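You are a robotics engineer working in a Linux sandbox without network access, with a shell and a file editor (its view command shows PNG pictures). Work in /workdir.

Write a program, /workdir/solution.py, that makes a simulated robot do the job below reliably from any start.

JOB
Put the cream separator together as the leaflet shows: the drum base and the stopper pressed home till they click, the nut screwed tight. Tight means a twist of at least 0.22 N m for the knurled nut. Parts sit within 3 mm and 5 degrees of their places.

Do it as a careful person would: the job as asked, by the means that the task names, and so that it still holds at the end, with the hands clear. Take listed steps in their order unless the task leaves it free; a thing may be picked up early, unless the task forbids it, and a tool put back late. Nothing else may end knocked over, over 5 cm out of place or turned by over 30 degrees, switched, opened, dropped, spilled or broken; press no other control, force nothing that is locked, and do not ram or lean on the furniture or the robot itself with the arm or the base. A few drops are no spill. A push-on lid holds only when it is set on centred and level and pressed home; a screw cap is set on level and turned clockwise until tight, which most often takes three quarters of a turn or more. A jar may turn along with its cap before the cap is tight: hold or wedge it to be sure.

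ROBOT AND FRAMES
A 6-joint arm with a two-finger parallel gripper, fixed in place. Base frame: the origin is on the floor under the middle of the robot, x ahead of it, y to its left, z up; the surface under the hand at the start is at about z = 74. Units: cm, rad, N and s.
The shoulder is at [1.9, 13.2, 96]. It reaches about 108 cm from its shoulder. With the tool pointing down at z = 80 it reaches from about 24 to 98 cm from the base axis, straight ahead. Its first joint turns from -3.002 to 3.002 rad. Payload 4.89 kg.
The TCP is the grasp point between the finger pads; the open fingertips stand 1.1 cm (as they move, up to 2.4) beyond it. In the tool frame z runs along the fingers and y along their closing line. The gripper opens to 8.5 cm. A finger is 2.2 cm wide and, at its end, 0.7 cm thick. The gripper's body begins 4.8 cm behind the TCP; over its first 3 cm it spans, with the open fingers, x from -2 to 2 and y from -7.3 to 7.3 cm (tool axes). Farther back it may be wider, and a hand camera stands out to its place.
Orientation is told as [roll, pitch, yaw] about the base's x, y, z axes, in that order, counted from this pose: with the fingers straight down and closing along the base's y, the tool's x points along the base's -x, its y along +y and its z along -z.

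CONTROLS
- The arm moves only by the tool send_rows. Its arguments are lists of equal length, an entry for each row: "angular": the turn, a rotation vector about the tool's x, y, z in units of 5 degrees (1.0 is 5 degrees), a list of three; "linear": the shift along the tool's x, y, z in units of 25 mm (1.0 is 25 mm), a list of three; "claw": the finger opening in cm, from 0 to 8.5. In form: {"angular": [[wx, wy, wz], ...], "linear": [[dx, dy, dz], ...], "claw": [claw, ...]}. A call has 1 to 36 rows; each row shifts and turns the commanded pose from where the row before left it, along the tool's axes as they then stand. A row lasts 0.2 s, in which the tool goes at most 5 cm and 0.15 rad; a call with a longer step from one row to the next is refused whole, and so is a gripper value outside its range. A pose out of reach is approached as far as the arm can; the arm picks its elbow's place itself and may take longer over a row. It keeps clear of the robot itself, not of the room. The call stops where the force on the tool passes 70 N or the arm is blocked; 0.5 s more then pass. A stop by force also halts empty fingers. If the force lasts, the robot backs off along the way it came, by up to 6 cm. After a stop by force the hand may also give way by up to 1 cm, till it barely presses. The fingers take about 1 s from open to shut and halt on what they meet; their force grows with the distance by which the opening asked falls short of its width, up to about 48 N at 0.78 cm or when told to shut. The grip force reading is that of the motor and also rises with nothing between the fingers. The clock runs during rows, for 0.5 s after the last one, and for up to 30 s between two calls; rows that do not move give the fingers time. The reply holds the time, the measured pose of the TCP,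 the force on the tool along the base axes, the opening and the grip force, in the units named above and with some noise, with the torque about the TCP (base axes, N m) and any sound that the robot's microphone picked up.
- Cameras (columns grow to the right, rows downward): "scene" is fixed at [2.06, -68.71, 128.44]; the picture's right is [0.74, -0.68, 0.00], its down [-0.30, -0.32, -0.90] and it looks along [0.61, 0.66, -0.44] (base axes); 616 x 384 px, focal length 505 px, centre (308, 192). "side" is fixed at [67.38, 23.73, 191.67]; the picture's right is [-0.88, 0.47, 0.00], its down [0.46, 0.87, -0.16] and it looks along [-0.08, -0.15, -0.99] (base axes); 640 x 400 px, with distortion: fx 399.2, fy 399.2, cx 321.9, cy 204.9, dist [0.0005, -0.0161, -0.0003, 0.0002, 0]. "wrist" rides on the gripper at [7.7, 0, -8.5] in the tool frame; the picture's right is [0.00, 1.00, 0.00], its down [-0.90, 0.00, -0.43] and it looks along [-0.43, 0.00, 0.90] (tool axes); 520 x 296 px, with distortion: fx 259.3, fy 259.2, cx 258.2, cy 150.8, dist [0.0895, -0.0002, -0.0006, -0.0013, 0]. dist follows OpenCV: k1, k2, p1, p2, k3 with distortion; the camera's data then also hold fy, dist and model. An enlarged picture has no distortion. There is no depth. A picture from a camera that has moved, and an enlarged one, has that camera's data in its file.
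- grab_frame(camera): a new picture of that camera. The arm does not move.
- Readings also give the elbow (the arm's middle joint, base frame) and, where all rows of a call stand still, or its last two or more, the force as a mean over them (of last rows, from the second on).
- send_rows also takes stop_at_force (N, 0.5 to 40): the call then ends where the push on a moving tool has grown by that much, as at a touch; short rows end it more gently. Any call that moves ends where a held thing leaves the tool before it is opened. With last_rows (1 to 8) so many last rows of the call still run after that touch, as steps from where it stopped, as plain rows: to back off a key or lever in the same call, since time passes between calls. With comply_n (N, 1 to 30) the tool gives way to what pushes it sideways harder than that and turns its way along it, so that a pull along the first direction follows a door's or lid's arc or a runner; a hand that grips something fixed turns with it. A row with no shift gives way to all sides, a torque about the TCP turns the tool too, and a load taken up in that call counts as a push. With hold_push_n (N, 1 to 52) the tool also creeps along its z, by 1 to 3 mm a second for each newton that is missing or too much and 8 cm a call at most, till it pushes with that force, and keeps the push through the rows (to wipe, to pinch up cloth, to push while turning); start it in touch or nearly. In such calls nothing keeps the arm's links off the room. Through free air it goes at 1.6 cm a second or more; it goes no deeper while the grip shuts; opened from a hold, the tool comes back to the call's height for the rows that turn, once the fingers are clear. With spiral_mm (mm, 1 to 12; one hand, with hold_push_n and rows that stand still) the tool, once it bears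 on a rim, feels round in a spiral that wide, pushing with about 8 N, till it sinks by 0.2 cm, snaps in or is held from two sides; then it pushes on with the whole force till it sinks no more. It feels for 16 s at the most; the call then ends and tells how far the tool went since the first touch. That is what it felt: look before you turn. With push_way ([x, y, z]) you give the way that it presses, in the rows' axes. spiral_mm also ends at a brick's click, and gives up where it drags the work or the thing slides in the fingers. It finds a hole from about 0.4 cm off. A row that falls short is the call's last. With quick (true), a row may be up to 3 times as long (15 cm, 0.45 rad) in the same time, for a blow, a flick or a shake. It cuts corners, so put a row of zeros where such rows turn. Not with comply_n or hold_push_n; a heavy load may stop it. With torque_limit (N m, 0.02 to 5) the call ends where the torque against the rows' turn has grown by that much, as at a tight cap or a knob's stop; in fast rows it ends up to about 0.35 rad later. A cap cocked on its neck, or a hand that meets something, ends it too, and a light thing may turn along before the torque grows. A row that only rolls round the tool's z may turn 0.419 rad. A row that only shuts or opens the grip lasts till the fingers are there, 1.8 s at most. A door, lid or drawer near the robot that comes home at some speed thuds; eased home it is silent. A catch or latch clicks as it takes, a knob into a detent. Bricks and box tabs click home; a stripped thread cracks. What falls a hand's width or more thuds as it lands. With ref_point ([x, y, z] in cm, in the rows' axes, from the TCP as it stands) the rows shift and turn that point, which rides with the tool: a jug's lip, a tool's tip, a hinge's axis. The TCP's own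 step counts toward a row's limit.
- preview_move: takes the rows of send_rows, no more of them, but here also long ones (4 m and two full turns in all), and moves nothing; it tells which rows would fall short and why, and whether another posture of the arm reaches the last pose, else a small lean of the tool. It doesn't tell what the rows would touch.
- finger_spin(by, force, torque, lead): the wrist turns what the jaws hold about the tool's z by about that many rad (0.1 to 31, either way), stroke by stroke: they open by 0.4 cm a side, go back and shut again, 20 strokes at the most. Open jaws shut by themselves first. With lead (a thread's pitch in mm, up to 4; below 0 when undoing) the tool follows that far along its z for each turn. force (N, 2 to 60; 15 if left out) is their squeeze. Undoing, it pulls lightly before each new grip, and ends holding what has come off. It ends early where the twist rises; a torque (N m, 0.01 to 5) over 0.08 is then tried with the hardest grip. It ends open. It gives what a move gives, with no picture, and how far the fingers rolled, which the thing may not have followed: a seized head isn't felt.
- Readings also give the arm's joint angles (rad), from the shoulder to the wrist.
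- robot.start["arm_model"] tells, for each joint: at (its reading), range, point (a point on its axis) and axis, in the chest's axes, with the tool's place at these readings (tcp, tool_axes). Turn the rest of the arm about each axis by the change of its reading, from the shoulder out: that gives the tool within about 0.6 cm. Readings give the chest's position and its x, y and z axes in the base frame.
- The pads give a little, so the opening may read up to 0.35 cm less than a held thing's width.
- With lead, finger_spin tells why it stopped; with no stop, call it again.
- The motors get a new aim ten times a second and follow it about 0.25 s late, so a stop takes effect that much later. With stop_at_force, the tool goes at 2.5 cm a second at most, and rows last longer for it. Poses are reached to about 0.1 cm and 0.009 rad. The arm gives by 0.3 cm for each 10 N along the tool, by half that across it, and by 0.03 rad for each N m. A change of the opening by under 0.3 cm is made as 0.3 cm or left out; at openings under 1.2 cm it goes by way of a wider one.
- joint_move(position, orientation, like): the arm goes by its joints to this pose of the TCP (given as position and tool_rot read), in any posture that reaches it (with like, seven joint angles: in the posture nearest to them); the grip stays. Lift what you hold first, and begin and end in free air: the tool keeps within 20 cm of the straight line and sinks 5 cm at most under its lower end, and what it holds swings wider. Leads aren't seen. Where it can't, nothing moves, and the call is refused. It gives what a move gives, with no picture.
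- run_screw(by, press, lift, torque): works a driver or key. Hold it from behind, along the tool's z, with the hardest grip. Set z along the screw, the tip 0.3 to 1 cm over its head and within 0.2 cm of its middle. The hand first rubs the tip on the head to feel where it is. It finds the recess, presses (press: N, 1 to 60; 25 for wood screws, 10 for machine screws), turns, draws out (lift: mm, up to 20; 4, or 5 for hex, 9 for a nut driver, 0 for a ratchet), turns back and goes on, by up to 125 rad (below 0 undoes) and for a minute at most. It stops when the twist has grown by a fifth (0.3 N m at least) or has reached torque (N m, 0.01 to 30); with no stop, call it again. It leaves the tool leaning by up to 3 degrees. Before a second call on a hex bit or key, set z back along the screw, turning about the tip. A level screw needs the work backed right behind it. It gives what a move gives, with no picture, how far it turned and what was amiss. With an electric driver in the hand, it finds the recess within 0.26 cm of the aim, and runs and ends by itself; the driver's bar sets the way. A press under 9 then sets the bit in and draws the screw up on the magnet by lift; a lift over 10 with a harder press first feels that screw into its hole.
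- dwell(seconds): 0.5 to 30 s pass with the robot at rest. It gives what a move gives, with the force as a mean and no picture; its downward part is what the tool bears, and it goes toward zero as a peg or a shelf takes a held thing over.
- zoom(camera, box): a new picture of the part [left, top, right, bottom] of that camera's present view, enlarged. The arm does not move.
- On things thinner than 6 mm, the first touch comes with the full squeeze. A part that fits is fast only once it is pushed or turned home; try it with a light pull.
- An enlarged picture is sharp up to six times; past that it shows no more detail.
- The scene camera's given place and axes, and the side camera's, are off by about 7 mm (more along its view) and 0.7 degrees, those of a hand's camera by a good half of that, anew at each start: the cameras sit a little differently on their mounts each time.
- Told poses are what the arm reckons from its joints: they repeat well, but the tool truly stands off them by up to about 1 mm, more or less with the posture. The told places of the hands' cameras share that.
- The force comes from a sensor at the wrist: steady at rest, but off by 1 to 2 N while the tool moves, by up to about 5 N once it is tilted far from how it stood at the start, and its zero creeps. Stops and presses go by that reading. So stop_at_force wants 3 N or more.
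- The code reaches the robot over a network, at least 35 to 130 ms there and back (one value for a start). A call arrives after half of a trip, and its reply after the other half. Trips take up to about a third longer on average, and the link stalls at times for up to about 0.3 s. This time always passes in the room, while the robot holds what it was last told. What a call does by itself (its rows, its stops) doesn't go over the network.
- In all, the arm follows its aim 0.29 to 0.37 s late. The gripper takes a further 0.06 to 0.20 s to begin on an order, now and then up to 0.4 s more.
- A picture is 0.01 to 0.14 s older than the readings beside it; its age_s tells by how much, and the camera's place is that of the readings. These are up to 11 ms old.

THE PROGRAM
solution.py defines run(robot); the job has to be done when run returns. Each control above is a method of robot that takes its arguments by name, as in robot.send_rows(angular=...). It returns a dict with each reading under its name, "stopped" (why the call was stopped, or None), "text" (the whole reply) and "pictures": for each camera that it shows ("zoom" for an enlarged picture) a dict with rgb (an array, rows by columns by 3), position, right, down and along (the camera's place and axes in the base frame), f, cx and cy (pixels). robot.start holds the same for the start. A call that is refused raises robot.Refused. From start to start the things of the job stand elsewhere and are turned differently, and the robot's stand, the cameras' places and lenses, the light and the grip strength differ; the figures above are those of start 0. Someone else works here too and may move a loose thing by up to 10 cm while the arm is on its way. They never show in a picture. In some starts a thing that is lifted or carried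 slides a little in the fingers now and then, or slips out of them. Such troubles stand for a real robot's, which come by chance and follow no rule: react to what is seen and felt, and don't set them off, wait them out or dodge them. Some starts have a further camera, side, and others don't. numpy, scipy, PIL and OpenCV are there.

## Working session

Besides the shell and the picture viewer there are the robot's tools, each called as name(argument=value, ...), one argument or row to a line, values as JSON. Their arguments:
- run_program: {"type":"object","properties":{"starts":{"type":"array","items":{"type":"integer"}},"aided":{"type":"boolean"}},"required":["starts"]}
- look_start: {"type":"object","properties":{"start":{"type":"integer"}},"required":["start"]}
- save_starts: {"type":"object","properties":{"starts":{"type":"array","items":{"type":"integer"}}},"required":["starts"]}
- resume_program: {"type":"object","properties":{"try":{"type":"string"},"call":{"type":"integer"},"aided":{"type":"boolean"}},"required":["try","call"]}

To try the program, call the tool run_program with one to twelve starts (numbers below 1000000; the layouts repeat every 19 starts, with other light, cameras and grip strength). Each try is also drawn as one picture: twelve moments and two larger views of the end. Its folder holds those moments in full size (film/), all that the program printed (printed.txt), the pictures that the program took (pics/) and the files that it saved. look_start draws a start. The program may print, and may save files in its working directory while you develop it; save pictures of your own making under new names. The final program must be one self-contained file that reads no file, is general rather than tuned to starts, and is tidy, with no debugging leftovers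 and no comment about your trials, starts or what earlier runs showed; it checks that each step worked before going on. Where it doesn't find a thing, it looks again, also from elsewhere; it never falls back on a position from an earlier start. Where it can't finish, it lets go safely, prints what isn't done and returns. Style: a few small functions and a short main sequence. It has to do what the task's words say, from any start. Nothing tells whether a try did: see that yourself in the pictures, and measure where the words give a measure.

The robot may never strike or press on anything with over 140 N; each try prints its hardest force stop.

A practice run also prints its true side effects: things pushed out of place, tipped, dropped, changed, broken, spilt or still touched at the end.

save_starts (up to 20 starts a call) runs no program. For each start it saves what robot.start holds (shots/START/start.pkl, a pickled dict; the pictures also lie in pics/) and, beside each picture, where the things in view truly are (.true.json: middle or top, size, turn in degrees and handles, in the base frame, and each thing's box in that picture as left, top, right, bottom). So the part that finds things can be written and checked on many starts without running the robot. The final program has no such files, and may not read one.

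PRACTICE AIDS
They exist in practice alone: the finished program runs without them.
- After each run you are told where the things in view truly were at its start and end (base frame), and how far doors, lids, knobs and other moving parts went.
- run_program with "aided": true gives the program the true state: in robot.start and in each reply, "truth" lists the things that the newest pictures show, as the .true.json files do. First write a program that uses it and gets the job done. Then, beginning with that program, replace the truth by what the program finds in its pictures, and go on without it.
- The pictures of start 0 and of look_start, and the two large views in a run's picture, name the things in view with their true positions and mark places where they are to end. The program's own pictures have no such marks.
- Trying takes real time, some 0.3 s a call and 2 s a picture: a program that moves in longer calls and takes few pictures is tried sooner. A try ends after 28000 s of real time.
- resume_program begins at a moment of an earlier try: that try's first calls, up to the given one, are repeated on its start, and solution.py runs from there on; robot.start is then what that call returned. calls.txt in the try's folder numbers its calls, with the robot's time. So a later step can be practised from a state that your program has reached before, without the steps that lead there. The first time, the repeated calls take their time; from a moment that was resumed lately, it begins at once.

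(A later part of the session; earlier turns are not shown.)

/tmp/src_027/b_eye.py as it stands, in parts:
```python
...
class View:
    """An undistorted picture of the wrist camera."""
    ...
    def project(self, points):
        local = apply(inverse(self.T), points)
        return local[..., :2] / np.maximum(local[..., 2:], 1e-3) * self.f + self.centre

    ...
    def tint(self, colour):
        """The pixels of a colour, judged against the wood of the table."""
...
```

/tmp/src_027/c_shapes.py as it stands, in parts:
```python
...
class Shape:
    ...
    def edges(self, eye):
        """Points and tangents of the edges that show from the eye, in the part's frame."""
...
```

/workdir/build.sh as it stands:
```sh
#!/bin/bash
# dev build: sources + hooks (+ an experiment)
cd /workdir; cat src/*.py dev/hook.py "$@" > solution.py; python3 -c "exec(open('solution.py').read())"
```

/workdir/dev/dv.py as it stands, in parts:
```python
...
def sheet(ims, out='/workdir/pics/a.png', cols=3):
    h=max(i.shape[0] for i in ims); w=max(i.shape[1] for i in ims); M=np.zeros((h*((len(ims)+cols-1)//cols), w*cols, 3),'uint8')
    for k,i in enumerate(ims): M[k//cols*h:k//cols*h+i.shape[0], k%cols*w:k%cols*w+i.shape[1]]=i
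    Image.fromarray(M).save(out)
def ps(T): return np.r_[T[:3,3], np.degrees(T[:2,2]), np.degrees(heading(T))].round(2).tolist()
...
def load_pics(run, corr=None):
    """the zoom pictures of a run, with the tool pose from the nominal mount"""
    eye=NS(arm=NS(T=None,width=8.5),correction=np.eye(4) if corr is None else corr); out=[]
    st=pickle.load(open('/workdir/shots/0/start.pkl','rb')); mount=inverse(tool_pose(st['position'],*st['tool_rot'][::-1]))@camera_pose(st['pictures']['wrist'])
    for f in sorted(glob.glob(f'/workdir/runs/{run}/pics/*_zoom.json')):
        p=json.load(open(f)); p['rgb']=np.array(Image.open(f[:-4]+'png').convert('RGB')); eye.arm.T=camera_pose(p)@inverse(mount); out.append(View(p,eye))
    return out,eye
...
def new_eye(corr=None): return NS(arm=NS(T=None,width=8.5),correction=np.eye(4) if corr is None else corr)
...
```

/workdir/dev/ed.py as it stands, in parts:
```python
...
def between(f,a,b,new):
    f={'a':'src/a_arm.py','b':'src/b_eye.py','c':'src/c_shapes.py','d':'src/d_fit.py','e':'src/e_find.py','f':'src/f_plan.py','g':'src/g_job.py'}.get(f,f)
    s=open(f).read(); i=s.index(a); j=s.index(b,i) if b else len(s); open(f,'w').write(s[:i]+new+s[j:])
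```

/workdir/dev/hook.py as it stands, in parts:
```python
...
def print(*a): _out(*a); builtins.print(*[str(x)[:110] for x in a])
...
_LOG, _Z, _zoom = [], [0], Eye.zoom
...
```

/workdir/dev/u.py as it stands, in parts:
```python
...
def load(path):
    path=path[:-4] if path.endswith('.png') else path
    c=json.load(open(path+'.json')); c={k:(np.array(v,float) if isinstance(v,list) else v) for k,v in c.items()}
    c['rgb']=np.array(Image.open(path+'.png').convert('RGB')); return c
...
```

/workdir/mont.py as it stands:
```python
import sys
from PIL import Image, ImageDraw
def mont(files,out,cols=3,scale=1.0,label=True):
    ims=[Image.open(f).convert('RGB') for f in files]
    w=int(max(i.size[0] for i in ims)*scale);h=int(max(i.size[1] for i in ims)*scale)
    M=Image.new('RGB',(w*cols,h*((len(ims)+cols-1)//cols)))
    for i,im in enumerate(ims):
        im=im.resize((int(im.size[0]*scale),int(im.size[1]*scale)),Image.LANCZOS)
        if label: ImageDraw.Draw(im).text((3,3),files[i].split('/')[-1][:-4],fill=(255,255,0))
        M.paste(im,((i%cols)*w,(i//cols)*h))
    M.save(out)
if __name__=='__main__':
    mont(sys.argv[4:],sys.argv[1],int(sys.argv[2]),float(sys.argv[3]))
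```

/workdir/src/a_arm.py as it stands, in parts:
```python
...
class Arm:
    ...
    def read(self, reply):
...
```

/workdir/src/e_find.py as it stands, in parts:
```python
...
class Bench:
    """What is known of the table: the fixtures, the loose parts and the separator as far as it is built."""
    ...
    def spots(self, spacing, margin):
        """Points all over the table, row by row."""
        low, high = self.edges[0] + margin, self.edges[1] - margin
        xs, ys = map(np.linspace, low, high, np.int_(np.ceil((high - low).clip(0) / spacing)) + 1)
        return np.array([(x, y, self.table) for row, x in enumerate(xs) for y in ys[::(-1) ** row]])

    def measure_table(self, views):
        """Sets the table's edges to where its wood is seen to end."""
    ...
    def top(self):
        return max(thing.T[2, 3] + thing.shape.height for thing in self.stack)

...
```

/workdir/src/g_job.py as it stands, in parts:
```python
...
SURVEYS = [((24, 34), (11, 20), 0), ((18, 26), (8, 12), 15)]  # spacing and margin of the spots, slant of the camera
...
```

```bash
cd /workdir && cat dev/hook.py dev/dv.py dev/shp.py dev/ed.py; ls dev runs; ls runs/027_start16 | head -30
```

```text
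# ---- dev hooks
import pickle, time
from PIL import Image
_N = [0]
import builtins
def _out(*a):
    with open('notes.txt','a') as f: builtins.print(*a, file=f)
def print(*a): _out(*a); builtins.print(*[str(x)[:110] for x in a])
_KNOWN = ('t','position','tool_rot','force','wrist_torque','width','grip_force','joint angles','elbow','chest position','chest axes','mean force')
def ps(T): return np.r_[T[:3,3], np.degrees(T[:2,2]), np.degrees(heading(T))].round(2).tolist()
def snap(tag, view, things=(), cover=()):
    im = (255*(view.rgb/255.)**0.8).astype('uint8')
    for th in things:
        p, t = visible_edges(view, th, cover)
        if not len(p): continue
        uv, n = view.trace(p, t); off = view.edge_offsets(uv, n, 3); tol=max(.7,.02*view.pixels_per_cm(th.middle))
        for q, o in zip(uv, off): cv2.circle(im, tuple(np.round(q).astype(int).tolist()), 1, (0,255,0) if abs(o) < tol else (255,0,255), -1)
    _N[0] += 1
    cv2.putText(im, '%d %s' % (_N[0], tag), (4, 16), 0, 0.5, (255, 255, 0), 1)
    Image.fromarray(im).save('d%03d.jpg' % _N[0], quality=88)
def dump(v): return dict(rgb=v.rgb, f=v.f, centre=v.centre, told=v.told, tool=v.tool, width=v.width)
def _fmt(a):
    if isinstance(a, Arm):
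        r = a.reply
        return '[t%.0f F%s w%.2f %s %s]' % (r['t'], r['force'], r['width'], (r['stopped'] or '').replace('the force on the tool changed by as much as was asked','touch').replace('stopped in row ','')[:50], [l[:110] for l in r['text'].split('\n') if l.split(':')[0] not in _KNOWN and not l.startswith(('joints allow', 'stopped'))] or '')
    if isinstance(a, (float, np.floating)): return '%.2f' % a
    if isinstance(a, np.ndarray): return str(a.round(4).tolist())
    return str(a)
def note(tag, *a):
    if a and isinstance(a[0], list) and len(a) == 5:
        views, seen, share, cover, was = a
        _LOG.append((tag, seen.name, seen.T, [(v.number, v.tool, v.width) for v in views], [(c.name, c.T) for c in cover], share, views[0].eye.correction if views else None)); pickle.dump(_LOG, open('fits.pkl', 'wb'))
        for v in views: snap(tag + ' ' + seen.name + ' %.2f' % share, v, [seen], cover)
        _out('#%d' % _N[0], tag, seen.name, '%.2f' % share, 'd', (seen.T[:3,3]-was.T[:3,3]).round(2).tolist(), 'rot', np.degrees(twist(seen.T @ inverse(was.T))[3:]).round(1).tolist())
    elif tag == 'bench':
        w = a[0]
        _out('corr', twist(w.eye.correction).round(4).tolist(), 'housing', ps(w.bench.stack[0].T), 'loose', len(w.bench.loose), 'edges', (w.bench.edges-w.bench.stack[0].T[:2,3]).round().ravel().tolist(), 't', w.arm.reply['t'])
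        pickle.dump(dict(corr=w.eye.correction, table=w.bench.table, shoulder=w.arm.shoulder, aim=w.arm.aim, **{k: [(t.name, t.T) for t in getattr(w.bench, k)] for k in ('fixtures', 'loose', 'stack')}), open('bench.pkl', 'wb'))
    else:
        _out('  ', tag, *map(_fmt, a))
_LOG, _Z, _zoom = [], [0], Eye.zoom
def _counted(self, box):
    v = _zoom(self, box); v.number = _Z[0]; _Z[0] += 1
    return v
Eye.zoom = _counted
"""offline helpers"""
import pickle, sys, glob, time
from types import SimpleNamespace as NS
from PIL import Image
for f in sorted(glob.glob('/workdir/src/[a-y]_*.py')): exec(compile(open(f).read(), f, 'exec'))
def note(*a): pass
def mkview(pic, T, width, corr=None):
    eye = NS(arm=NS(T=T, width=width), correction=np.eye(4) if corr is None else corr)
    return View(pic, eye)
def draw(view, things, scale=2, gamma=0.8, cover=()):
    im = cv2.resize((255*(view.rgb/255.)**gamma).astype('uint8'), None, fx=scale, fy=scale, interpolation=cv2.INTER_CUBIC)
    for th in things:
        p, t = visible_edges(view, th, cover)
        if not len(p): continue
        uv, n = view.trace(p, t); off = view.edge_offsets(uv, n, 3); tol=max(.7,.02*view.pixels_per_cm(th.middle))
        for q, o in zip(uv, off): cv2.circle(im, tuple(np.round((q+.5)*scale-.5).astype(int).tolist()), 1, (0,255,0) if abs(o) < tol else (255,0,255), -1)
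    return im
def sheet(ims, out='/workdir/pics/a.png', cols=3):
    h=max(i.shape[0] for i in ims); w=max(i.shape[1] for i in ims); M=np.zeros((h*((len(ims)+cols-1)//cols), w*cols, 3),'uint8')
    for k,i in enumerate(ims): M[k//cols*h:k//cols*h+i.shape[0], k%cols*w:k%cols*w+i.shape[1]]=i
    Image.fromarray(M).save(out)
def ps(T): return np.r_[T[:3,3], np.degrees(T[:2,2]), np.degrees(heading(T))].round(2).tolist()
import json
TN={'drum hood':'hood','yellow float':'float'}
def true_pose(t):
    n=TN.get(t['name'],t['name']); yaw=np.radians(t['yaw']); c=np.array(t['centre'],float); c[2]=t['foot_top_z'][0]
    off={'skim milk spout':3.0,'cream spout':2.25}.get(n,0); c[:2]-=off*np.array([np.cos(yaw),np.sin(yaw)])
    return n,pose(c,yaw)
def start_view(s):
    d=pickle.load(open(f'/workdir/shots/{s}/start.pkl','rb')); p=dict(d['pictures']['wrist'])
    K=np.array([[p['f'],0,p['cx']],[0,p['fy'],p['cy']],[0,0,1]]); p['rgb']=cv2.undistort(p['rgb'],K,p['dist'])
    return mkview(p,tool_pose(d['position'],*d['tool_rot'][::-1]),8.5),[true_pose(t) for t in json.load(open(f'/workdir/shots/{s}/pics/000_wrist.true.json'))['things']]
def load_survey(s, run='019'):
    d=pickle.load(open(f'/workdir/runs/{run}_start{s}/log.pkl','rb')); eye=NS(arm=NS(T=None,width=8.5),correction=np.eye(4)); views=[]
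    for v in d['views']:
        eye.arm.T=v['tool']; t=v['told']
        views.append(View(dict(rgb=v['rgb'],f=v['f'],cx=v['centre'][0]+.5,cy=v['centre'][1]+.5,position=t[:3,3],right=t[:3,0],down=t[:3,1],along=t[:3,2]),eye))
    return views, eye
def truth(s):
    out=[]
    for cam in ('side','scene','wrist'):
        try: ts=json.load(open(f'/workdir/shots/{s}/pics/000_{cam}.true.json'))['things']
        except Exception: continue
        for t in ts:
            n,T=true_pose(t)
            if not any(n==m and apart(T,U)<1 for m,U in out): out.append((n,T))
    return out
def load_pics(run, corr=None):
    """the zoom pictures of a run, with the tool pose from the nominal mount"""
    eye=NS(arm=NS(T=None,width=8.5),correction=np.eye(4) if corr is None else corr); out=[]
    st=pickle.load(open('/workdir/shots/0/start.pkl','rb')); mount=inverse(tool_pose(st['position'],*st['tool_rot'][::-1]))@camera_pose(st['pictures']['wrist'])
    for f in sorted(glob.glob(f'/workdir/runs/{run}/pics/*_zoom.json')):
        p=json.load(open(f)); p['rgb']=np.array(Image.open(f[:-4]+'png').convert('RGB')); eye.arm.T=camera_pose(p)@inverse(mount); out.append(View(p,eye))
    return out,eye
def undump(v, eye):
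    eye.arm.T=v['tool']; eye.arm.width=v['width']; t=v['told']
    return View(dict(rgb=v['rgb'],f=v['f'],cx=v['centre'][0]+.5,cy=v['centre'][1]+.5,position=t[:3,3],right=t[:3,0],down=t[:3,1],along=t[:3,2]),eye)
def new_eye(corr=None): return NS(arm=NS(T=None,width=8.5),correction=np.eye(4) if corr is None else corr)
def offline_worker(path):
    st=pickle.load(open('/workdir/shots/0/start.pkl','rb')); w=Worker(NS(start=st)); d=pickle.load(open(path,'rb')); w.bench.table=d['table']; H=d['stack'][0][1][:2,3]; w.bench.edges=np.array([H+(-22,-70),H+(48,70)]); w.arm.shoulder=d['shoulder']
    for k in ('fixtures','loose','stack'): setattr(w.bench,k,[Thing(n,T) for n,T in d[k]])
    return w
"""joint refinement of a shape's circles over logged fits: shp.py name run..."""
exec(open('dev/dv.py').read())
_pc={}
def logged(run, name, tags=None):
    fits=pickle.load(open(f'runs/{run}/fits.pkl','rb')); files=sorted(glob.glob(f'runs/{run}/pics/*_zoom.json')); out=[]
    for tag,n,T,vs,cover,share,corr in fits:
        if n!=name or (tags and tag not in tags) or not vs: continue
        eye=new_eye(corr); views=[]
        for k,tool,width in vs:
            p=json.load(open(files[k])); p['rgb']=np.array(Image.open(files[k][:-4]+'png').convert('RGB')); eye.arm.T=tool; eye.arm.width=width; views.append(View(p,eye))
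        out.append(NS(run=run,tag=tag,thing=Thing(n,T),views=views,cover=[Thing(a,b) for a,b in cover if a in SHAPES],share=share))
    return out
def refine(L, name, reach=0.1, fixz=0):
    sh=SHAPES[name]; n=len(sh.circles); A=np.eye(2*n)/0.15**2; A[2*fixz+1,2*fixz+1]=1e8; b=np.zeros(2*n); stat=[[] for _ in range(n)]
    for e in L:
        J=[];R=[];K=[]
        for v in e.views:
            p,t=visible_edges(v,e.thing,e.cover)
            if len(p)<15: continue
            uv,nm=v.trace(p,t); sc=v.pixels_per_cm(e.thing.middle)
            pull=np.stack([((v.project(p+.01*a)-uv)*nm).sum(1)/.01 for a in np.eye(3)],1); loc=apply(inverse(e.thing.T),p); rz=np.c_[np.hypot(*loc[:,:2].T),loc[:,2]]
            d=np.linalg.norm(rz[:,None]-sh.circles,axis=2); k=np.where(d.min(1)<1e-4,d.argmin(1),-1); S=np.zeros((len(p),2*n)); rad=unit(loc*[1,1,0])@e.thing.T[:3,:3].T
            for i in np.flatnonzero(k>=0): S[i,2*k[i]]=pull[i]@rad[i]; S[i,2*k[i]+1]=pull[i]@e.thing.T[:3,2]
            off=v.edge_offsets(uv,nm,max(2,round(reach*sc))); J.append(np.c_[pull,np.cross(p-e.thing.middle,pull),S]/sc); R.append(off/sc); K.append(k)
        if not J: continue
        J,R,K=map(np.concatenate,(J,R,K))
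        for i in range(n): stat[i]+=list(R[K==i])
        ok=np.isfinite(R); J,R=J[ok],R[ok]; w=1/.03**2/(1+(R/.05)**2)**2*.1
        H=J.T*w@J; g=J.T*w@R; H[:6,:6]+=np.diag(1/np.array([.1,.1,.1,.02,.02,.02])**2); P=np.linalg.inv(H[:6,:6])
        A+=H[6:,6:]-H[6:,:6]@P@H[:6,6:]; b+=g[6:]-H[6:,:6]@P@g[:6]
    d=np.linalg.solve(A,b).reshape(-1,2); sd=np.sqrt(np.diag(np.linalg.inv(A))).reshape(-1,2)
    for c,x,s,st in zip(sh.circles,d,sd,stat):
        st=np.array(st); print(' ',c,'->',(c+x).round(3),'sd',s.round(3),'n',len(st),'found %.2f good %.2f'%(np.isfinite(st).mean() if len(st) else 0,(np.abs(st)<.025).mean() if len(st) else 0))
    return d
def sub(f,a,b,n=1):
    f={'a':'src/a_arm.py','b':'src/b_eye.py','c':'src/c_shapes.py','d':'src/d_fit.py','e':'src/e_find.py','f':'src/f_plan.py','g':'src/g_job.py'}.get(f,f)
    s=open(f).read(); assert s.count(a)>=1,(f,a); open(f,'w').write(s.replace(a,b) if n==0 else s.replace(a,b,n))
def between(f,a,b,new):
    f={'a':'src/a_arm.py','b':'src/b_eye.py','c':'src/c_shapes.py','d':'src/d_fit.py','e':'src/e_find.py','f':'src/f_plan.py','g':'src/g_job.py'}.get(f,f)
    s=open(f).read(); i=s.index(a); j=s.index(b,i) if b else len(s); open(f,'w').write(s[:i]+new+s[j:])
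dev:
bench
dv.py
e1.py
e10.py
e2.py
e3.py
e4.py
e5.py
e6.py
e7.py
e8.py
e8a.py
e8b.py
e8c.py
e8d.py
e8e.py
e8f.py
e8g.py
e9.py
ed.py
hook.py
last.sh
m1.pkl
m1.py
m2.pkl
m2.py
m3.pkl
m3.py
m4.pkl
m4.py
m5.py
m6.py
meas.py
shp.py
t1.py
t2.py
t3.py
t4.py
t5.py
t6.py
t7.py
t8.py
u.py
x0.py
x1.py
x2.py
x3.py
x4.py
x5.py
x6.py
x7.py
x8.py
x9.py
y1.py
y2.py
y3.py
y4.py
y5.py
y6.py
y7.py
y8.py

runs:
002_start8
003_start0
004_start0
005_start0
006_start0
007_start17
008_start0
009_start0
011_start0
012_start0
013_start0
014_start0
015_start0
016_start0
017_start0
018_start0
019_start0
019_start1
019_start12
019_start17
019_start2
019_start3
019_start4
019_start5
019_start6
019_start8
020_start0
021_start0
021_start8
022_start0
023_start0
024_start0
025_start1
025_start2
025_start3
026_start10
026_start11
026_start12
026_start13
026_start14
026_start17
026_start4
026_start5
026_start6
026_start7
026_start8
026_start9
027_start10
027_start13
027_start14
027_start15
027_start16
027_start4
027_start5
bench.pkl
calls.txt
d001.jpg
d002.jpg
d003.jpg
d004.jpg
d005.jpg
d006.jpg
d007.jpg
d008.jpg
d009.jpg
d010.jpg
d011.jpg
d012.jpg
d013.jpg
d014.jpg
d015.jpg
d016.jpg
d017.jpg
d018.jpg
d019.jpg
d020.jpg
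d021.jpg
d022.jpg
d023.jpg
d024.jpg
d025.jpg
d026.jpg
d027.jpg
d028.jpg
```

run_program(
  starts=[23,29],
)

```text
start 23: the program ran to its end; ended at 11 s after 6 calls; force stops 0; side effects: none; picture: runs/028_start23/film.png
truly, at the start (base frame, cm): sealing ring middle [75.2, 29.2, 75.9], turned -108.0 degrees; cone disc middle [54.3, 33.2, 77.1], turned -88.0 degrees; cone disc middle [54.6, 24.7, 77.1], turned -88.0 degrees; cone disc middle [54.8, 16.2, 77.1], turned -88.0 degrees; cone disc middle [55.1, 7.7, 77.1], turned -88.0 degrees; cone disc middle [62.8, 33.4, 77.1], turned -88.0 degrees; cone disc middle [63.1, 24.9, 77.1], turned -88.0 degrees; cone disc middle [63.3, 16.4, 77.1], turned -88.0 degrees; top disc middle [63.6, 8.0, 77.5], turned -88.0 degrees; drum hood middle [85.4, 12.6, 77.0], turned -94.0 degrees; skim milk spout middle [58.7, -9.7, 76.9], turned 58.0 degrees; cream spout middle [56.3, -43.7, 76.1], turned -29.0 degrees; float chamber middle [79.5, -25.0, 75.9], turned -59.0 degrees; yellow float middle [82.9, -7.5, 74.8], turned -116.0 degrees; milk bowl middle [79.8, -49.9, 77.5], turned 121.0 degrees; drum base middle [80.2, 1.7, 77.9], turned -97.0 degrees
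truly, at the end (base frame, cm): sealing ring middle [75.2, 29.2, 75.9], turned -108.0 degrees; cone disc middle [54.3, 33.2, 77.1], turned -88.0 degrees; cone disc middle [54.6, 24.7, 77.1], turned -88.0 degrees; cone disc middle [54.8, 16.2, 77.1], turned -88.0 degrees; cone disc middle [55.1, 7.7, 77.1], turned -88.0 degrees; cone disc middle [62.8, 33.4, 77.1], turned -88.0 degrees; cone disc middle [63.1, 24.9, 77.1], turned -88.0 degrees; cone disc middle [63.3, 16.4, 77.1], turned -88.0 degrees; top disc middle [63.6, 8.0, 77.5], turned -88.0 degrees; drum hood middle [85.4, 12.6, 77.0], turned -94.0 degrees; skim milk spout middle [58.7, -9.7, 76.9], turned 58.0 degrees; cream spout middle [56.3, -43.7, 76.1], turned -29.0 degrees; float chamber middle [79.5, -25.0, 75.9], turned -59.0 degrees; yellow float middle [82.9, -7.5, 74.8], turned -116.0 degrees; milk bowl middle [79.8, -49.9, 77.5], turned 121.0 degrees; drum base middle [80.2, 1.7, 77.9], turned -97.0 degrees
Stopped, as there is no free way for the hand. Not put on: drum base, sealing ring, cone disc, cone disc, cone

start 29: the program ran to its end; ended at 10 s after 6 calls; force stops 0; side effects: none; picture: runs/028_start29/film.png
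truly, at the start (base frame, cm): sealing ring middle [64.9, 25.0, 75.9], turned -89.0 degrees; cone disc middle [45.4, 30.7, 77.1], turned -95.0 degrees; cone disc middle [44.7, 22.2, 77.1], turned -95.0 degrees; cone disc middle [43.9, 13.7, 77.1], turned -95.0 degrees; cone disc middle [43.2, 5.3, 77.1], turned -95.0 degrees; cone disc middle [53.9, 29.9, 77.1], turned -95.0 degrees; cone disc middle [53.1, 21.4, 77.1], turned -95.0 degrees; cone disc middle [52.4, 13.0, 77.1], turned -95.0 degrees; top disc middle [51.6, 4.5, 77.5], turned -95.0 degrees; drum hood middle [68.1, 14.5, 77.0], turned 25.0 degrees; skim milk spout middle [50.9, -30.3, 76.9], turned 96.0 degrees; cream spout middle [46.5, -52.4, 76.1], turned 19.0 degrees; float chamber middle [69.9, -29.3, 75.9], turned -82.0 degrees; yellow float middle [78.2, -17.2, 74.8], turned -113.0 degrees; milk bowl middle [70.8, -51.7, 77.5], turned 46.0 degrees; drum base middle [68.5, 3.0, 77.9], turned 140.0 degrees
truly, at the end (base frame, cm): sealing ring middle [64.9, 25.0, 75.9], turned -89.0 degrees; cone disc middle [45.4, 30.7, 77.1], turned -95.0 degrees; cone disc middle [44.7, 22.2, 77.1], turned -95.0 degrees; cone disc middle [43.9, 13.7, 77.1], turned -95.0 degrees; cone disc middle [43.2, 5.3, 77.1], turned -95.0 degrees; cone disc middle [53.9, 29.9, 77.1], turned -95.0 degrees; cone disc middle [53.1, 21.4, 77.1], turned -95.0 degrees; cone disc middle [52.4, 13.0, 77.1], turned -95.0 degrees; top disc middle [51.6, 4.5, 77.5], turned -95.0 degrees; drum hood middle [68.1, 14.5, 77.0], turned 25.0 degrees; skim milk spout middle [50.9, -30.3, 76.9], turned 96.0 degrees; cream spout middle [46.5, -52.4, 76.1], turned 19.0 degrees; float chamber middle [69.9, -29.3, 75.9], turned -82.0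 degrees; yellow float middle [78.2, -17.2, 74.8], turned -113.0 degrees; milk bowl middle [70.8, -51.7, 77.5], turned 46.0 degrees; drum base middle [68.5, 3.0, 77.9], turned 140.0 degrees
Stopped, as the housing is not to be seen. Not put on: drum base, sealing ring, cone disc, cone disc, cone dis
```

```bash
cd /workdir; for s in 23 29; do cat runs/028_start$s/notes.txt; cat runs/028_start$s/calls.txt | cut -c1-200; ls runs/028_start$s/pics; done; python3 mont.py pics/a.png 2 1 runs/028_start23/pics/*zoom.png runs/028_start29/pics/*zoom.png
```

```text
Stopped, as there is no free way for the hand. Not put on: drum base, sealing ring, cone disc, cone disc, cone disc, cone disc, cone disc, cone disc, cone disc, top disc, hood, nut, skim milk spout, cream spout, float chamber, float, milk bowl, stopper.
1 1.3 s send_rows
2 4.3 s send_rows
3 4.4 s zoom
4 8.7 s send_rows
5 8.8 s zoom
6 11.1 s send_rows
000_scene.json
000_scene.png
000_side.json
000_side.png
000_wrist.json
000_wrist.png
003_zoom.json
003_zoom.png
006_zoom.json
006_zoom.png
Stopped, as the housing is not to be seen. Not put on: drum base, sealing ring, cone disc, cone disc, cone disc, cone disc, cone disc, cone disc, cone disc, top disc, hood, nut, skim milk spout, cream spout, float chamber, float, milk bowl, stopper.
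1 1.5 s send_rows
2 4.5 s send_rows
3 4.6 s zoom
4 8.7 s send_rows
5 8.7 s zoom
6 10.1 s send_rows
000_scene.json
000_scene.png
000_side.json
000_side.png
000_wrist.json
000_wrist.png
003_zoom.json
003_zoom.png
006_zoom.json
006_zoom.png
```

View /workdir/pics/a.png

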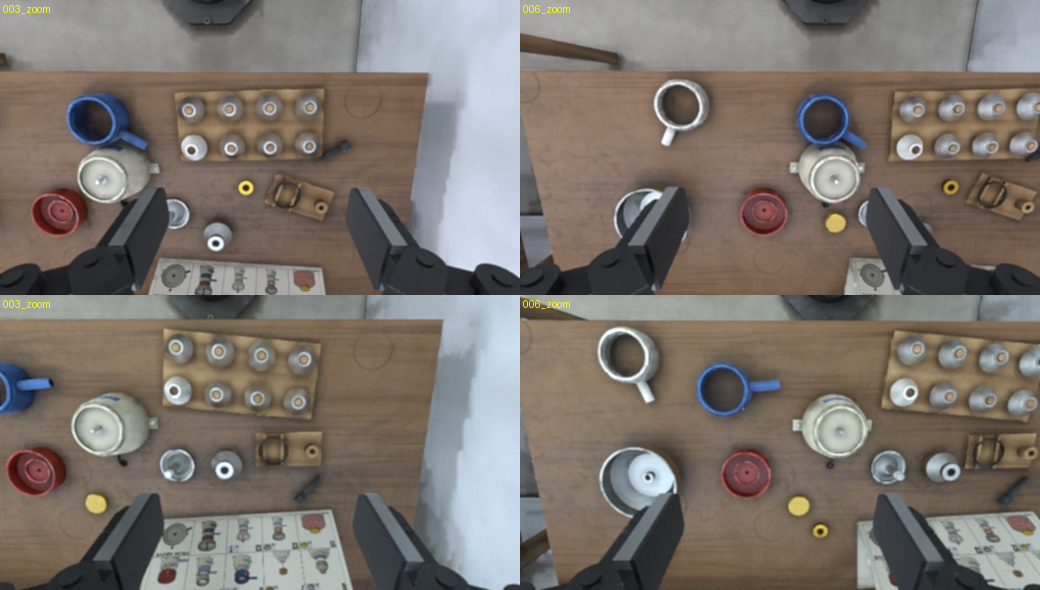

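```bash
cd /workdir && cat > /tmp/t.py <<'E'
exec(open('dev/dv.py').read())
for r in ('028_start23','028_start29'):
    views,eye=load_pics(r); b=Bench(74.); b.measure_table(views); print(b.edges.ravel(), [ps(v.T) for v in views])
    axes = np.arange(15.0, 136), np.arange(-100.0, 101)
    points = np.stack(np.meshgrid(*axes, [74], indexing="ij"), -1)[:, :, 0]
    ims=[]
    for v in views:
        uv=v.project(points); ims.append(cv2.remap(v.rgb,uv.astype('f4'),None,1)); ims.append(cv2.remap(v.tint('wood').astype('uint8')*255,uv.astype('f4'),None,0)[...,None].repeat(3,2))
    globals().setdefault('A',[]).extend([cv2.resize(i,None,fx=1.5,fy=1.5) for i in ims])
sheet(A,cols=4)
E
python3 /tmp/t.py; cat dev/y8.py | head -30
```

```text
[ 48. -79.  95. -19.] [[49.92, 22.02, 133.99, 13.38, 0.06, 90.02], [50.09, -22.04, 133.94, 13.38, 0.06, 90.03]]
[38.  9. 93. 60.] [[49.95, 22.02, 133.96, 13.45, -0.26, 90.14], [49.98, -22.09, 133.99, 13.19, 0.07, 90.15]]
exec(open('dev/shp.py').read())
ims=[]
for run in sorted(glob.glob('runs/02[67]_start*')):
    try: d=pickle.load(open(run+'/bench.pkl','rb'))
    except Exception: continue
    H=d['stack'][0][1]; files=sorted(glob.glob(run+'/pics/*_zoom.json'))[:12]; eye=new_eye(d['corr']); eye.arm.T=np.eye(4)
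    X,Y=np.meshgrid(np.arange(15,135,.5),np.arange(-100,100,.5),indexing='ij'); P=np.stack([X,Y,np.full(X.shape,74.)],-1).reshape(-1,3); cnt=np.zeros(len(P)); wd=np.zeros(len(P)); col=np.zeros((len(P),3))
    for f in files:
        p=json.load(open(f)); p['rgb']=np.array(Image.open(f[:-4]+'png').convert('RGB')); v=View(p,eye); uv=v.project(P); ok=v.inside(uv); u,w=np.round(uv[ok]).astype(int).T
        cnt[ok]+=1; wd[ok]+=v.tint('wood')[w,u]; col[ok]+=v.rgb[w,u]
    frac=(wd/np.maximum(cnt,1)).reshape(X.shape); seen=cnt.reshape(X.shape)>0
    py=((frac>.5).sum(0)/np.maximum(seen.sum(0),1)); px=((frac>.5).sum(1)/np.maximum(seen.sum(1),1))
    ys=Y[0][py>.35]; xs=X[:,0][px>.35]
    print(run[5:],H[:2,3].round(),'x',xs.min(),xs.max(),'y',ys.min(),ys.max(),'rel',(np.array([xs.min(),xs.max()])-H[0,3]).round(),(np.array([ys.min(),ys.max()])-H[1,3]).round(),'seen',X[seen].min(),X[seen].max(),Y[seen].min(),Y[seen].max(),'sh',d['shoulder'].round())
    im=(col/np.maximum(cnt,1)[:,None]).reshape(*X.shape,3).astype('uint8')[::-1,::-1].copy(); cv2.putText(im,run[14:],(4,16),0,.5,(255,255,0),1); ims.append(im)
sheet(ims,cols=4)
```

View /workdir/pics/a.png

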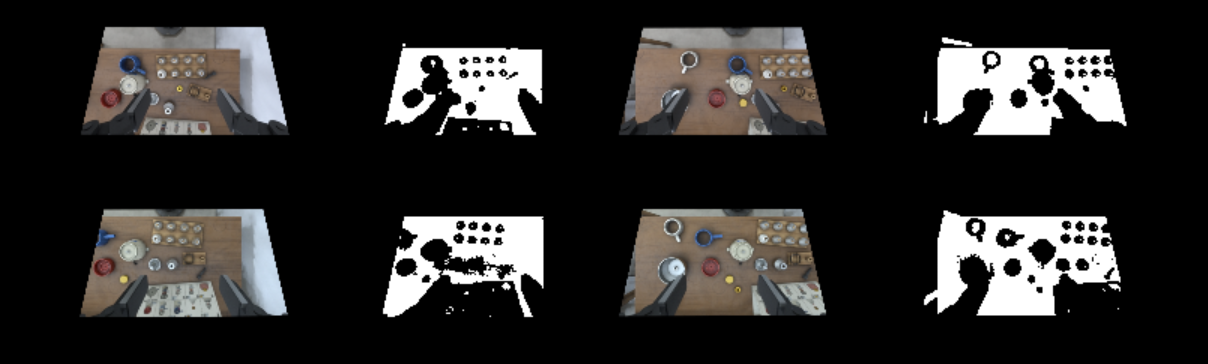

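```bash
cd /workdir && cat > /tmp/e.py <<'E'
exec(open('dev/ed.py').read())
between('e','        for k, axis in enumerate(axes):','\n    @property\n    def things','''        top = ndimage.binary_opening(wood > 0.4 * seen, np.ones((6, 6)))
        for k, axis in enumerate(axes):
            wooden = axis[top.sum(1 - k) > 12]
            if len(wooden):
                self.edges[:, k] = wooden[[0, -1]]
''')
E
python3 /tmp/e.py; cat > /tmp/t.py <<'E'
exec(open('dev/dv.py').read())
for r in ('028_start23','028_start29'):
    views,eye=load_pics(r); b=Bench(74.); b.measure_table(views); print(b.edges.ravel(), b.spots(*SURVEYS[0][:2])[:,:2].round().tolist())
for run in sorted(glob.glob('runs/02[67]_start*')):
    try: d=pickle.load(open(run+'/bench.pkl','rb'))
    except Exception: continue
    H=d['stack'][0][1]; files=sorted(glob.glob(run+'/pics/*_zoom.json'))[:12]; eye=new_eye(d['corr']); eye.arm.T=np.eye(4); views=[]
    for f in files:
        p=json.load(open(f)); p['rgb']=np.array(Image.open(f[:-4]+'png').convert('RGB')); views.append(View(p,eye))
    b=Bench(74.); b.measure_table(views); print(run,(b.edges-H[:2,3]).round().ravel(), H[:2,3].round())
E
python3 /tmp/t.py
```

```text
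[ 47. -79. 103.  59.] [[58.0, -59.0], [58.0, -26.0], [58.0, 6.0], [58.0, 39.0], [75.0, 39.0], [75.0, 6.0], [75.0, -26.0], [75.0, -59.0], [92.0, -59.0], [92.0, -26.0], [92.0, 6.0], [92.0, 39.0]]
[ 38. -79. 103.  60.] [[49.0, -59.0], [49.0, -26.0], [49.0, 7.0], [49.0, 40.0], [70.0, 40.0], [70.0, 7.0], [70.0, -26.0], [70.0, -59.0], [92.0, -59.0], [92.0, -26.0], [92.0, 7.0], [92.0, 40.0]]
runs/026_start11 [-21. -89.  48.  70.] [64.  0.]
runs/026_start12 [-22. -70.  48.  70.] [ 69. -10.]
runs/026_start17 [-22. -69.  47.  69.] [ 74. -10.]
runs/026_start6 [-22. -91.  47.  69.] [59. -0.]
runs/026_start7 [-22. -70.  48.  70.] [59. -5.]
runs/026_start8 [-22. -70.  47.  69.] [ 69. -10.]
runs/026_start9 [-21. -87.  48.  69.] [59.  0.]
runs/027_start10 [-22. -69.  47.  69.] [ 59. -10.]
runs/027_start13 [-21. -93.  48.  70.] [54.  5.]
runs/027_start14 [-22. -70.  48.  70.] [ 59. -15.]
runs/027_start15 [-21. -69.  47.  69.] [64. -5.]
runs/027_start16 [-22. -95.  47.  69.] [59.  5.]
runs/027_start4 [-22. -70.  48.  70.] [ 69. -10.]
runs/027_start5 [-21. -70.  48.  70.] [59. -5.]
```

```bash
cd /workdir && cat > /tmp/e.py <<'E'
exec(open('dev/ed.py').read())
between('e','        for k, axis in enumerate(axes):','\n    @property\n    def things','''        for k, axis in enumerate(axes):
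            lengths = top.sum(1 - k)
            if lengths.any():
                self.edges[:, k] = axis[lengths > 0.4 * lengths.max()][[0, -1]]
''')
E
python3 /tmp/e.py; python3 /tmp/t.py
```

```text
[ 48. -79. 103.  59.] [[59.0, -59.0], [59.0, -26.0], [59.0, 6.0], [59.0, 39.0], [76.0, 39.0], [76.0, 6.0], [76.0, -26.0], [76.0, -59.0], [92.0, -59.0], [92.0, -26.0], [92.0, 6.0], [92.0, 39.0]]
[ 38. -79.  98.  60.] [[49.0, -59.0], [49.0, -26.0], [49.0, 7.0], [49.0, 40.0], [68.0, 40.0], [68.0, 7.0], [68.0, -26.0], [68.0, -59.0], [87.0, -59.0], [87.0, -26.0], [87.0, 7.0], [87.0, 40.0]]
runs/026_start11 [-21. -69.  48.  70.] [64.  0.]
runs/026_start12 [-21. -70.  48.  70.] [ 69. -10.]
runs/026_start17 [-22. -69.  43.  69.] [ 74. -10.]
runs/026_start6 [-21. -85.  47.  69.] [59. -0.]
runs/026_start7 [-21. -69.  48.  70.] [59. -5.]
runs/026_start8 [-21. -69.  46.  69.] [ 69. -10.]
runs/026_start9 [-21. -69.  48.  69.] [59.  0.]
runs/027_start10 [-21. -69.  47.  69.] [ 59. -10.]
runs/027_start13 [-21. -89.  48.  69.] [54.  5.]
runs/027_start14 [-22. -69.  48.  70.] [ 59. -15.]
runs/027_start15 [-21. -69.  47.  69.] [64. -5.]
runs/027_start16 [-22. -91.  47.  69.] [59.  5.]
runs/027_start4 [-22. -69.  48.  70.] [ 69. -10.]
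runs/027_start5 [-21. -69.  48.  69.] [59. -5.]
```

```bash
cd /workdir && python3 mont.py pics/a.png 2 0.8 runs/027_start16/pics/000_scene.png runs/027_start16/pics/000_side.png runs/026_start6/pics/000_scene.png runs/027_start13/pics/000_side.png 2>&1 | tail -1; ls runs/027_start16/pics/000* runs/026_start6/pics/000* runs/027_start13/pics/000*
```

```text
runs/026_start6/pics/000_scene.json
runs/026_start6/pics/000_scene.png
runs/026_start6/pics/000_side.json
runs/026_start6/pics/000_side.png
runs/026_start6/pics/000_wrist.json
runs/026_start6/pics/000_wrist.png
runs/027_start13/pics/000_scene.json
runs/027_start13/pics/000_scene.png
runs/027_start13/pics/000_side.json
runs/027_start13/pics/000_side.png
runs/027_start13/pics/000_wrist.json
runs/027_start13/pics/000_wrist.png
runs/027_start16/pics/000_scene.json
runs/027_start16/pics/000_scene.png
runs/027_start16/pics/000_side.json
runs/027_start16/pics/000_side.png
runs/027_start16/pics/000_wrist.json
runs/027_start16/pics/000_wrist.png
```

View /workdir/pics/a.png

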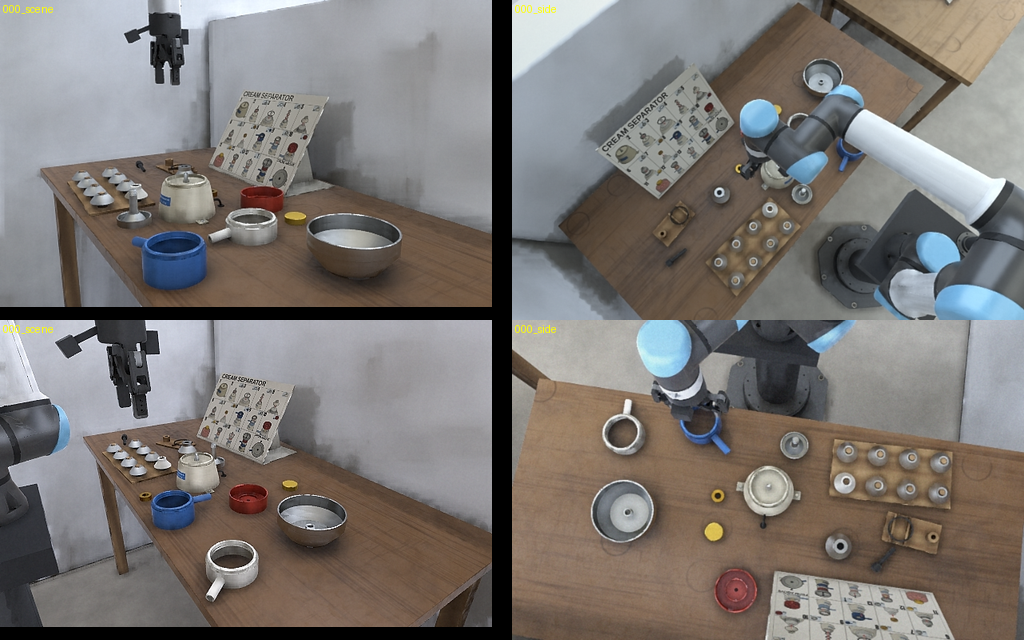

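```bash
cd /workdir && ./build.sh
```

```text
(no output)
```

run_program(
  starts=[42,48],
)

```text
start 42: the program ran to its end; ended at 1004 s after 415 calls; force stops 0; side effects: none; picture: runs/029_start42/film.png
truly, at the start (base frame, cm): sealing ring middle [75.2, 29.2, 75.9], turned -108.0 degrees; cone disc middle [54.4, 33.2, 77.1], turned -88.0 degrees; cone disc middle [54.6, 24.7, 77.1], turned -88.0 degrees; cone disc middle [54.8, 16.2, 77.1], turned -88.0 degrees; cone disc middle [55.1, 7.7, 77.1], turned -88.0 degrees; cone disc middle [62.8, 33.4, 77.1], turned -88.0 degrees; cone disc middle [63.1, 24.9, 77.1], turned -88.0 degrees; cone disc middle [63.3, 16.4, 77.1], turned -88.0 degrees; top disc middle [63.6, 7.9, 77.5], turned -88.0 degrees; drum hood middle [85.4, 12.6, 77.0], turned -94.0 degrees; skim milk spout middle [58.7, -9.7, 76.9], turned 58.0 degrees; cream spout middle [56.3, -43.7, 76.1], turned -29.0 degrees; float chamber middle [79.5, -25.1, 75.9], turned -59.0 degrees; yellow float middle [82.9, -7.5, 74.8], turned -116.0 degrees; milk bowl middle [79.8, -49.9, 77.5], turned 121.0 degrees; drum base middle [80.2, 1.7, 77.9], turned -97.0 degrees
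truly, at the end (base frame, cm): sealing ring middle [69.0, -10.0, 83.1], turned -79.0 degrees; cone disc middle [69.0, -10.0, 86.3], turned -81.0 degrees; cone disc middle [69.0, -10.0, 85.6], turned -81.0 degrees; cone disc middle [69.0, -10.0, 84.8], turned -82.0 degrees; cone disc middle [69.0, -10.0, 84.1], turned -82.0 degrees; cone disc middle [69.0, -10.0, 85.9], turned -81.0 degrees; cone disc middle [69.0, -10.0, 85.2], turned -81.0 degrees; cone disc middle [69.0, -10.0, 84.5], turned -82.0 degrees; top disc middle [69.0, -10.0, 87.1], turned -84.0 degrees; drum hood middle [69.0, -10.0, 86.3], turned -93.0 degrees; skim milk spout middle [67.9, -7.2, 84.7], turned 109.0 degrees; cream spout middle [68.2, -12.2, 88.9], turned -109.0 degrees; float chamber middle [69.0, -10.1, 92.1], turned -59.0 degrees; yellow float middle [69.1, -10.0, 92.3], turned -116.0 degrees; milk bowl middle [69.1, -10.1, 96.7], turned 120.0 degrees; drum base middle [69.0, -10.0, 86.3], turned -96.0 degrees
The separator is put together.

start 48: the program ran to its end; ended at 1202 s after 490 calls; force stops 0; side effects: none; picture: runs/029_start48/film.png
truly, at the start (base frame, cm): sealing ring middle [64.9, 25.0, 75.9], turned -89.0 degrees; cone disc middle [45.4, 30.6, 77.1], turned -95.0 degrees; cone disc middle [44.7, 22.2, 77.1], turned -95.0 degrees; cone disc middle [43.9, 13.7, 77.1], turned -95.0 degrees; cone disc middle [43.2, 5.2, 77.1], turned -95.0 degrees; cone disc middle [53.9, 29.9, 77.1], turned -95.0 degrees; cone disc middle [53.1, 21.4, 77.1], turned -95.0 degrees; cone disc middle [52.4, 13.0, 77.1], turned -95.0 degrees; top disc middle [51.6, 4.5, 77.5], turned -95.0 degrees; drum hood middle [68.1, 14.5, 77.0], turned 25.0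 degrees; skim milk spout middle [50.9, -30.3, 76.9], turned 96.0 degrees; cream spout middle [46.5, -52.5, 76.1], turned 19.0 degrees; float chamber middle [69.9, -29.3, 75.9], turned -82.0 degrees; yellow float middle [78.2, -17.2, 74.8], turned -113.0 degrees; milk bowl middle [70.8, -51.7, 77.5], turned 46.0 degrees; drum base middle [68.5, 3.0, 77.9], turned 140.0 degrees
truly, at the end (base frame, cm): sealing ring middle [59.1, -10.1, 83.1], turned 178.0 degrees; cone disc middle [59.0, -10.1, 86.3], turned -99.0 degrees; cone disc middle [59.0, -10.0, 85.6], turned -99.0 degrees; cone disc middle [59.0, -10.0, 84.9], turned -100.0 degrees; cone disc middle [59.0, -10.1, 84.1], turned -89.0 degrees; cone disc middle [59.0, -10.1, 86.0], turned -99.0 degrees; cone disc middle [59.0, -10.0, 85.2], turned -99.0 degrees; cone disc middle [59.0, -10.0, 84.5], turned -101.0 degrees; top disc middle [59.1, -10.0, 87.1], turned -98.0 degrees; drum hood middle [59.0, -10.0, 86.3], turned 25.0 degrees; skim milk spout middle [58.1, -7.2, 84.7], turned 109.0 degrees; cream spout middle [58.3, -12.2, 88.9], turned -110.0 degrees; float chamber middle [59.1, -10.0, 92.1], turned -82.0 degrees; yellow float middle [59.1, -10.1, 92.3], turned -113.0 degrees; milk bowl middle [59.0, -9.9, 96.7], turned 48.0 degrees; drum base middle [59.0, -10.0, 86.3], turned 139.0 degrees
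Going over it again, as the stopper is not where it was.
The separator is put together.
```

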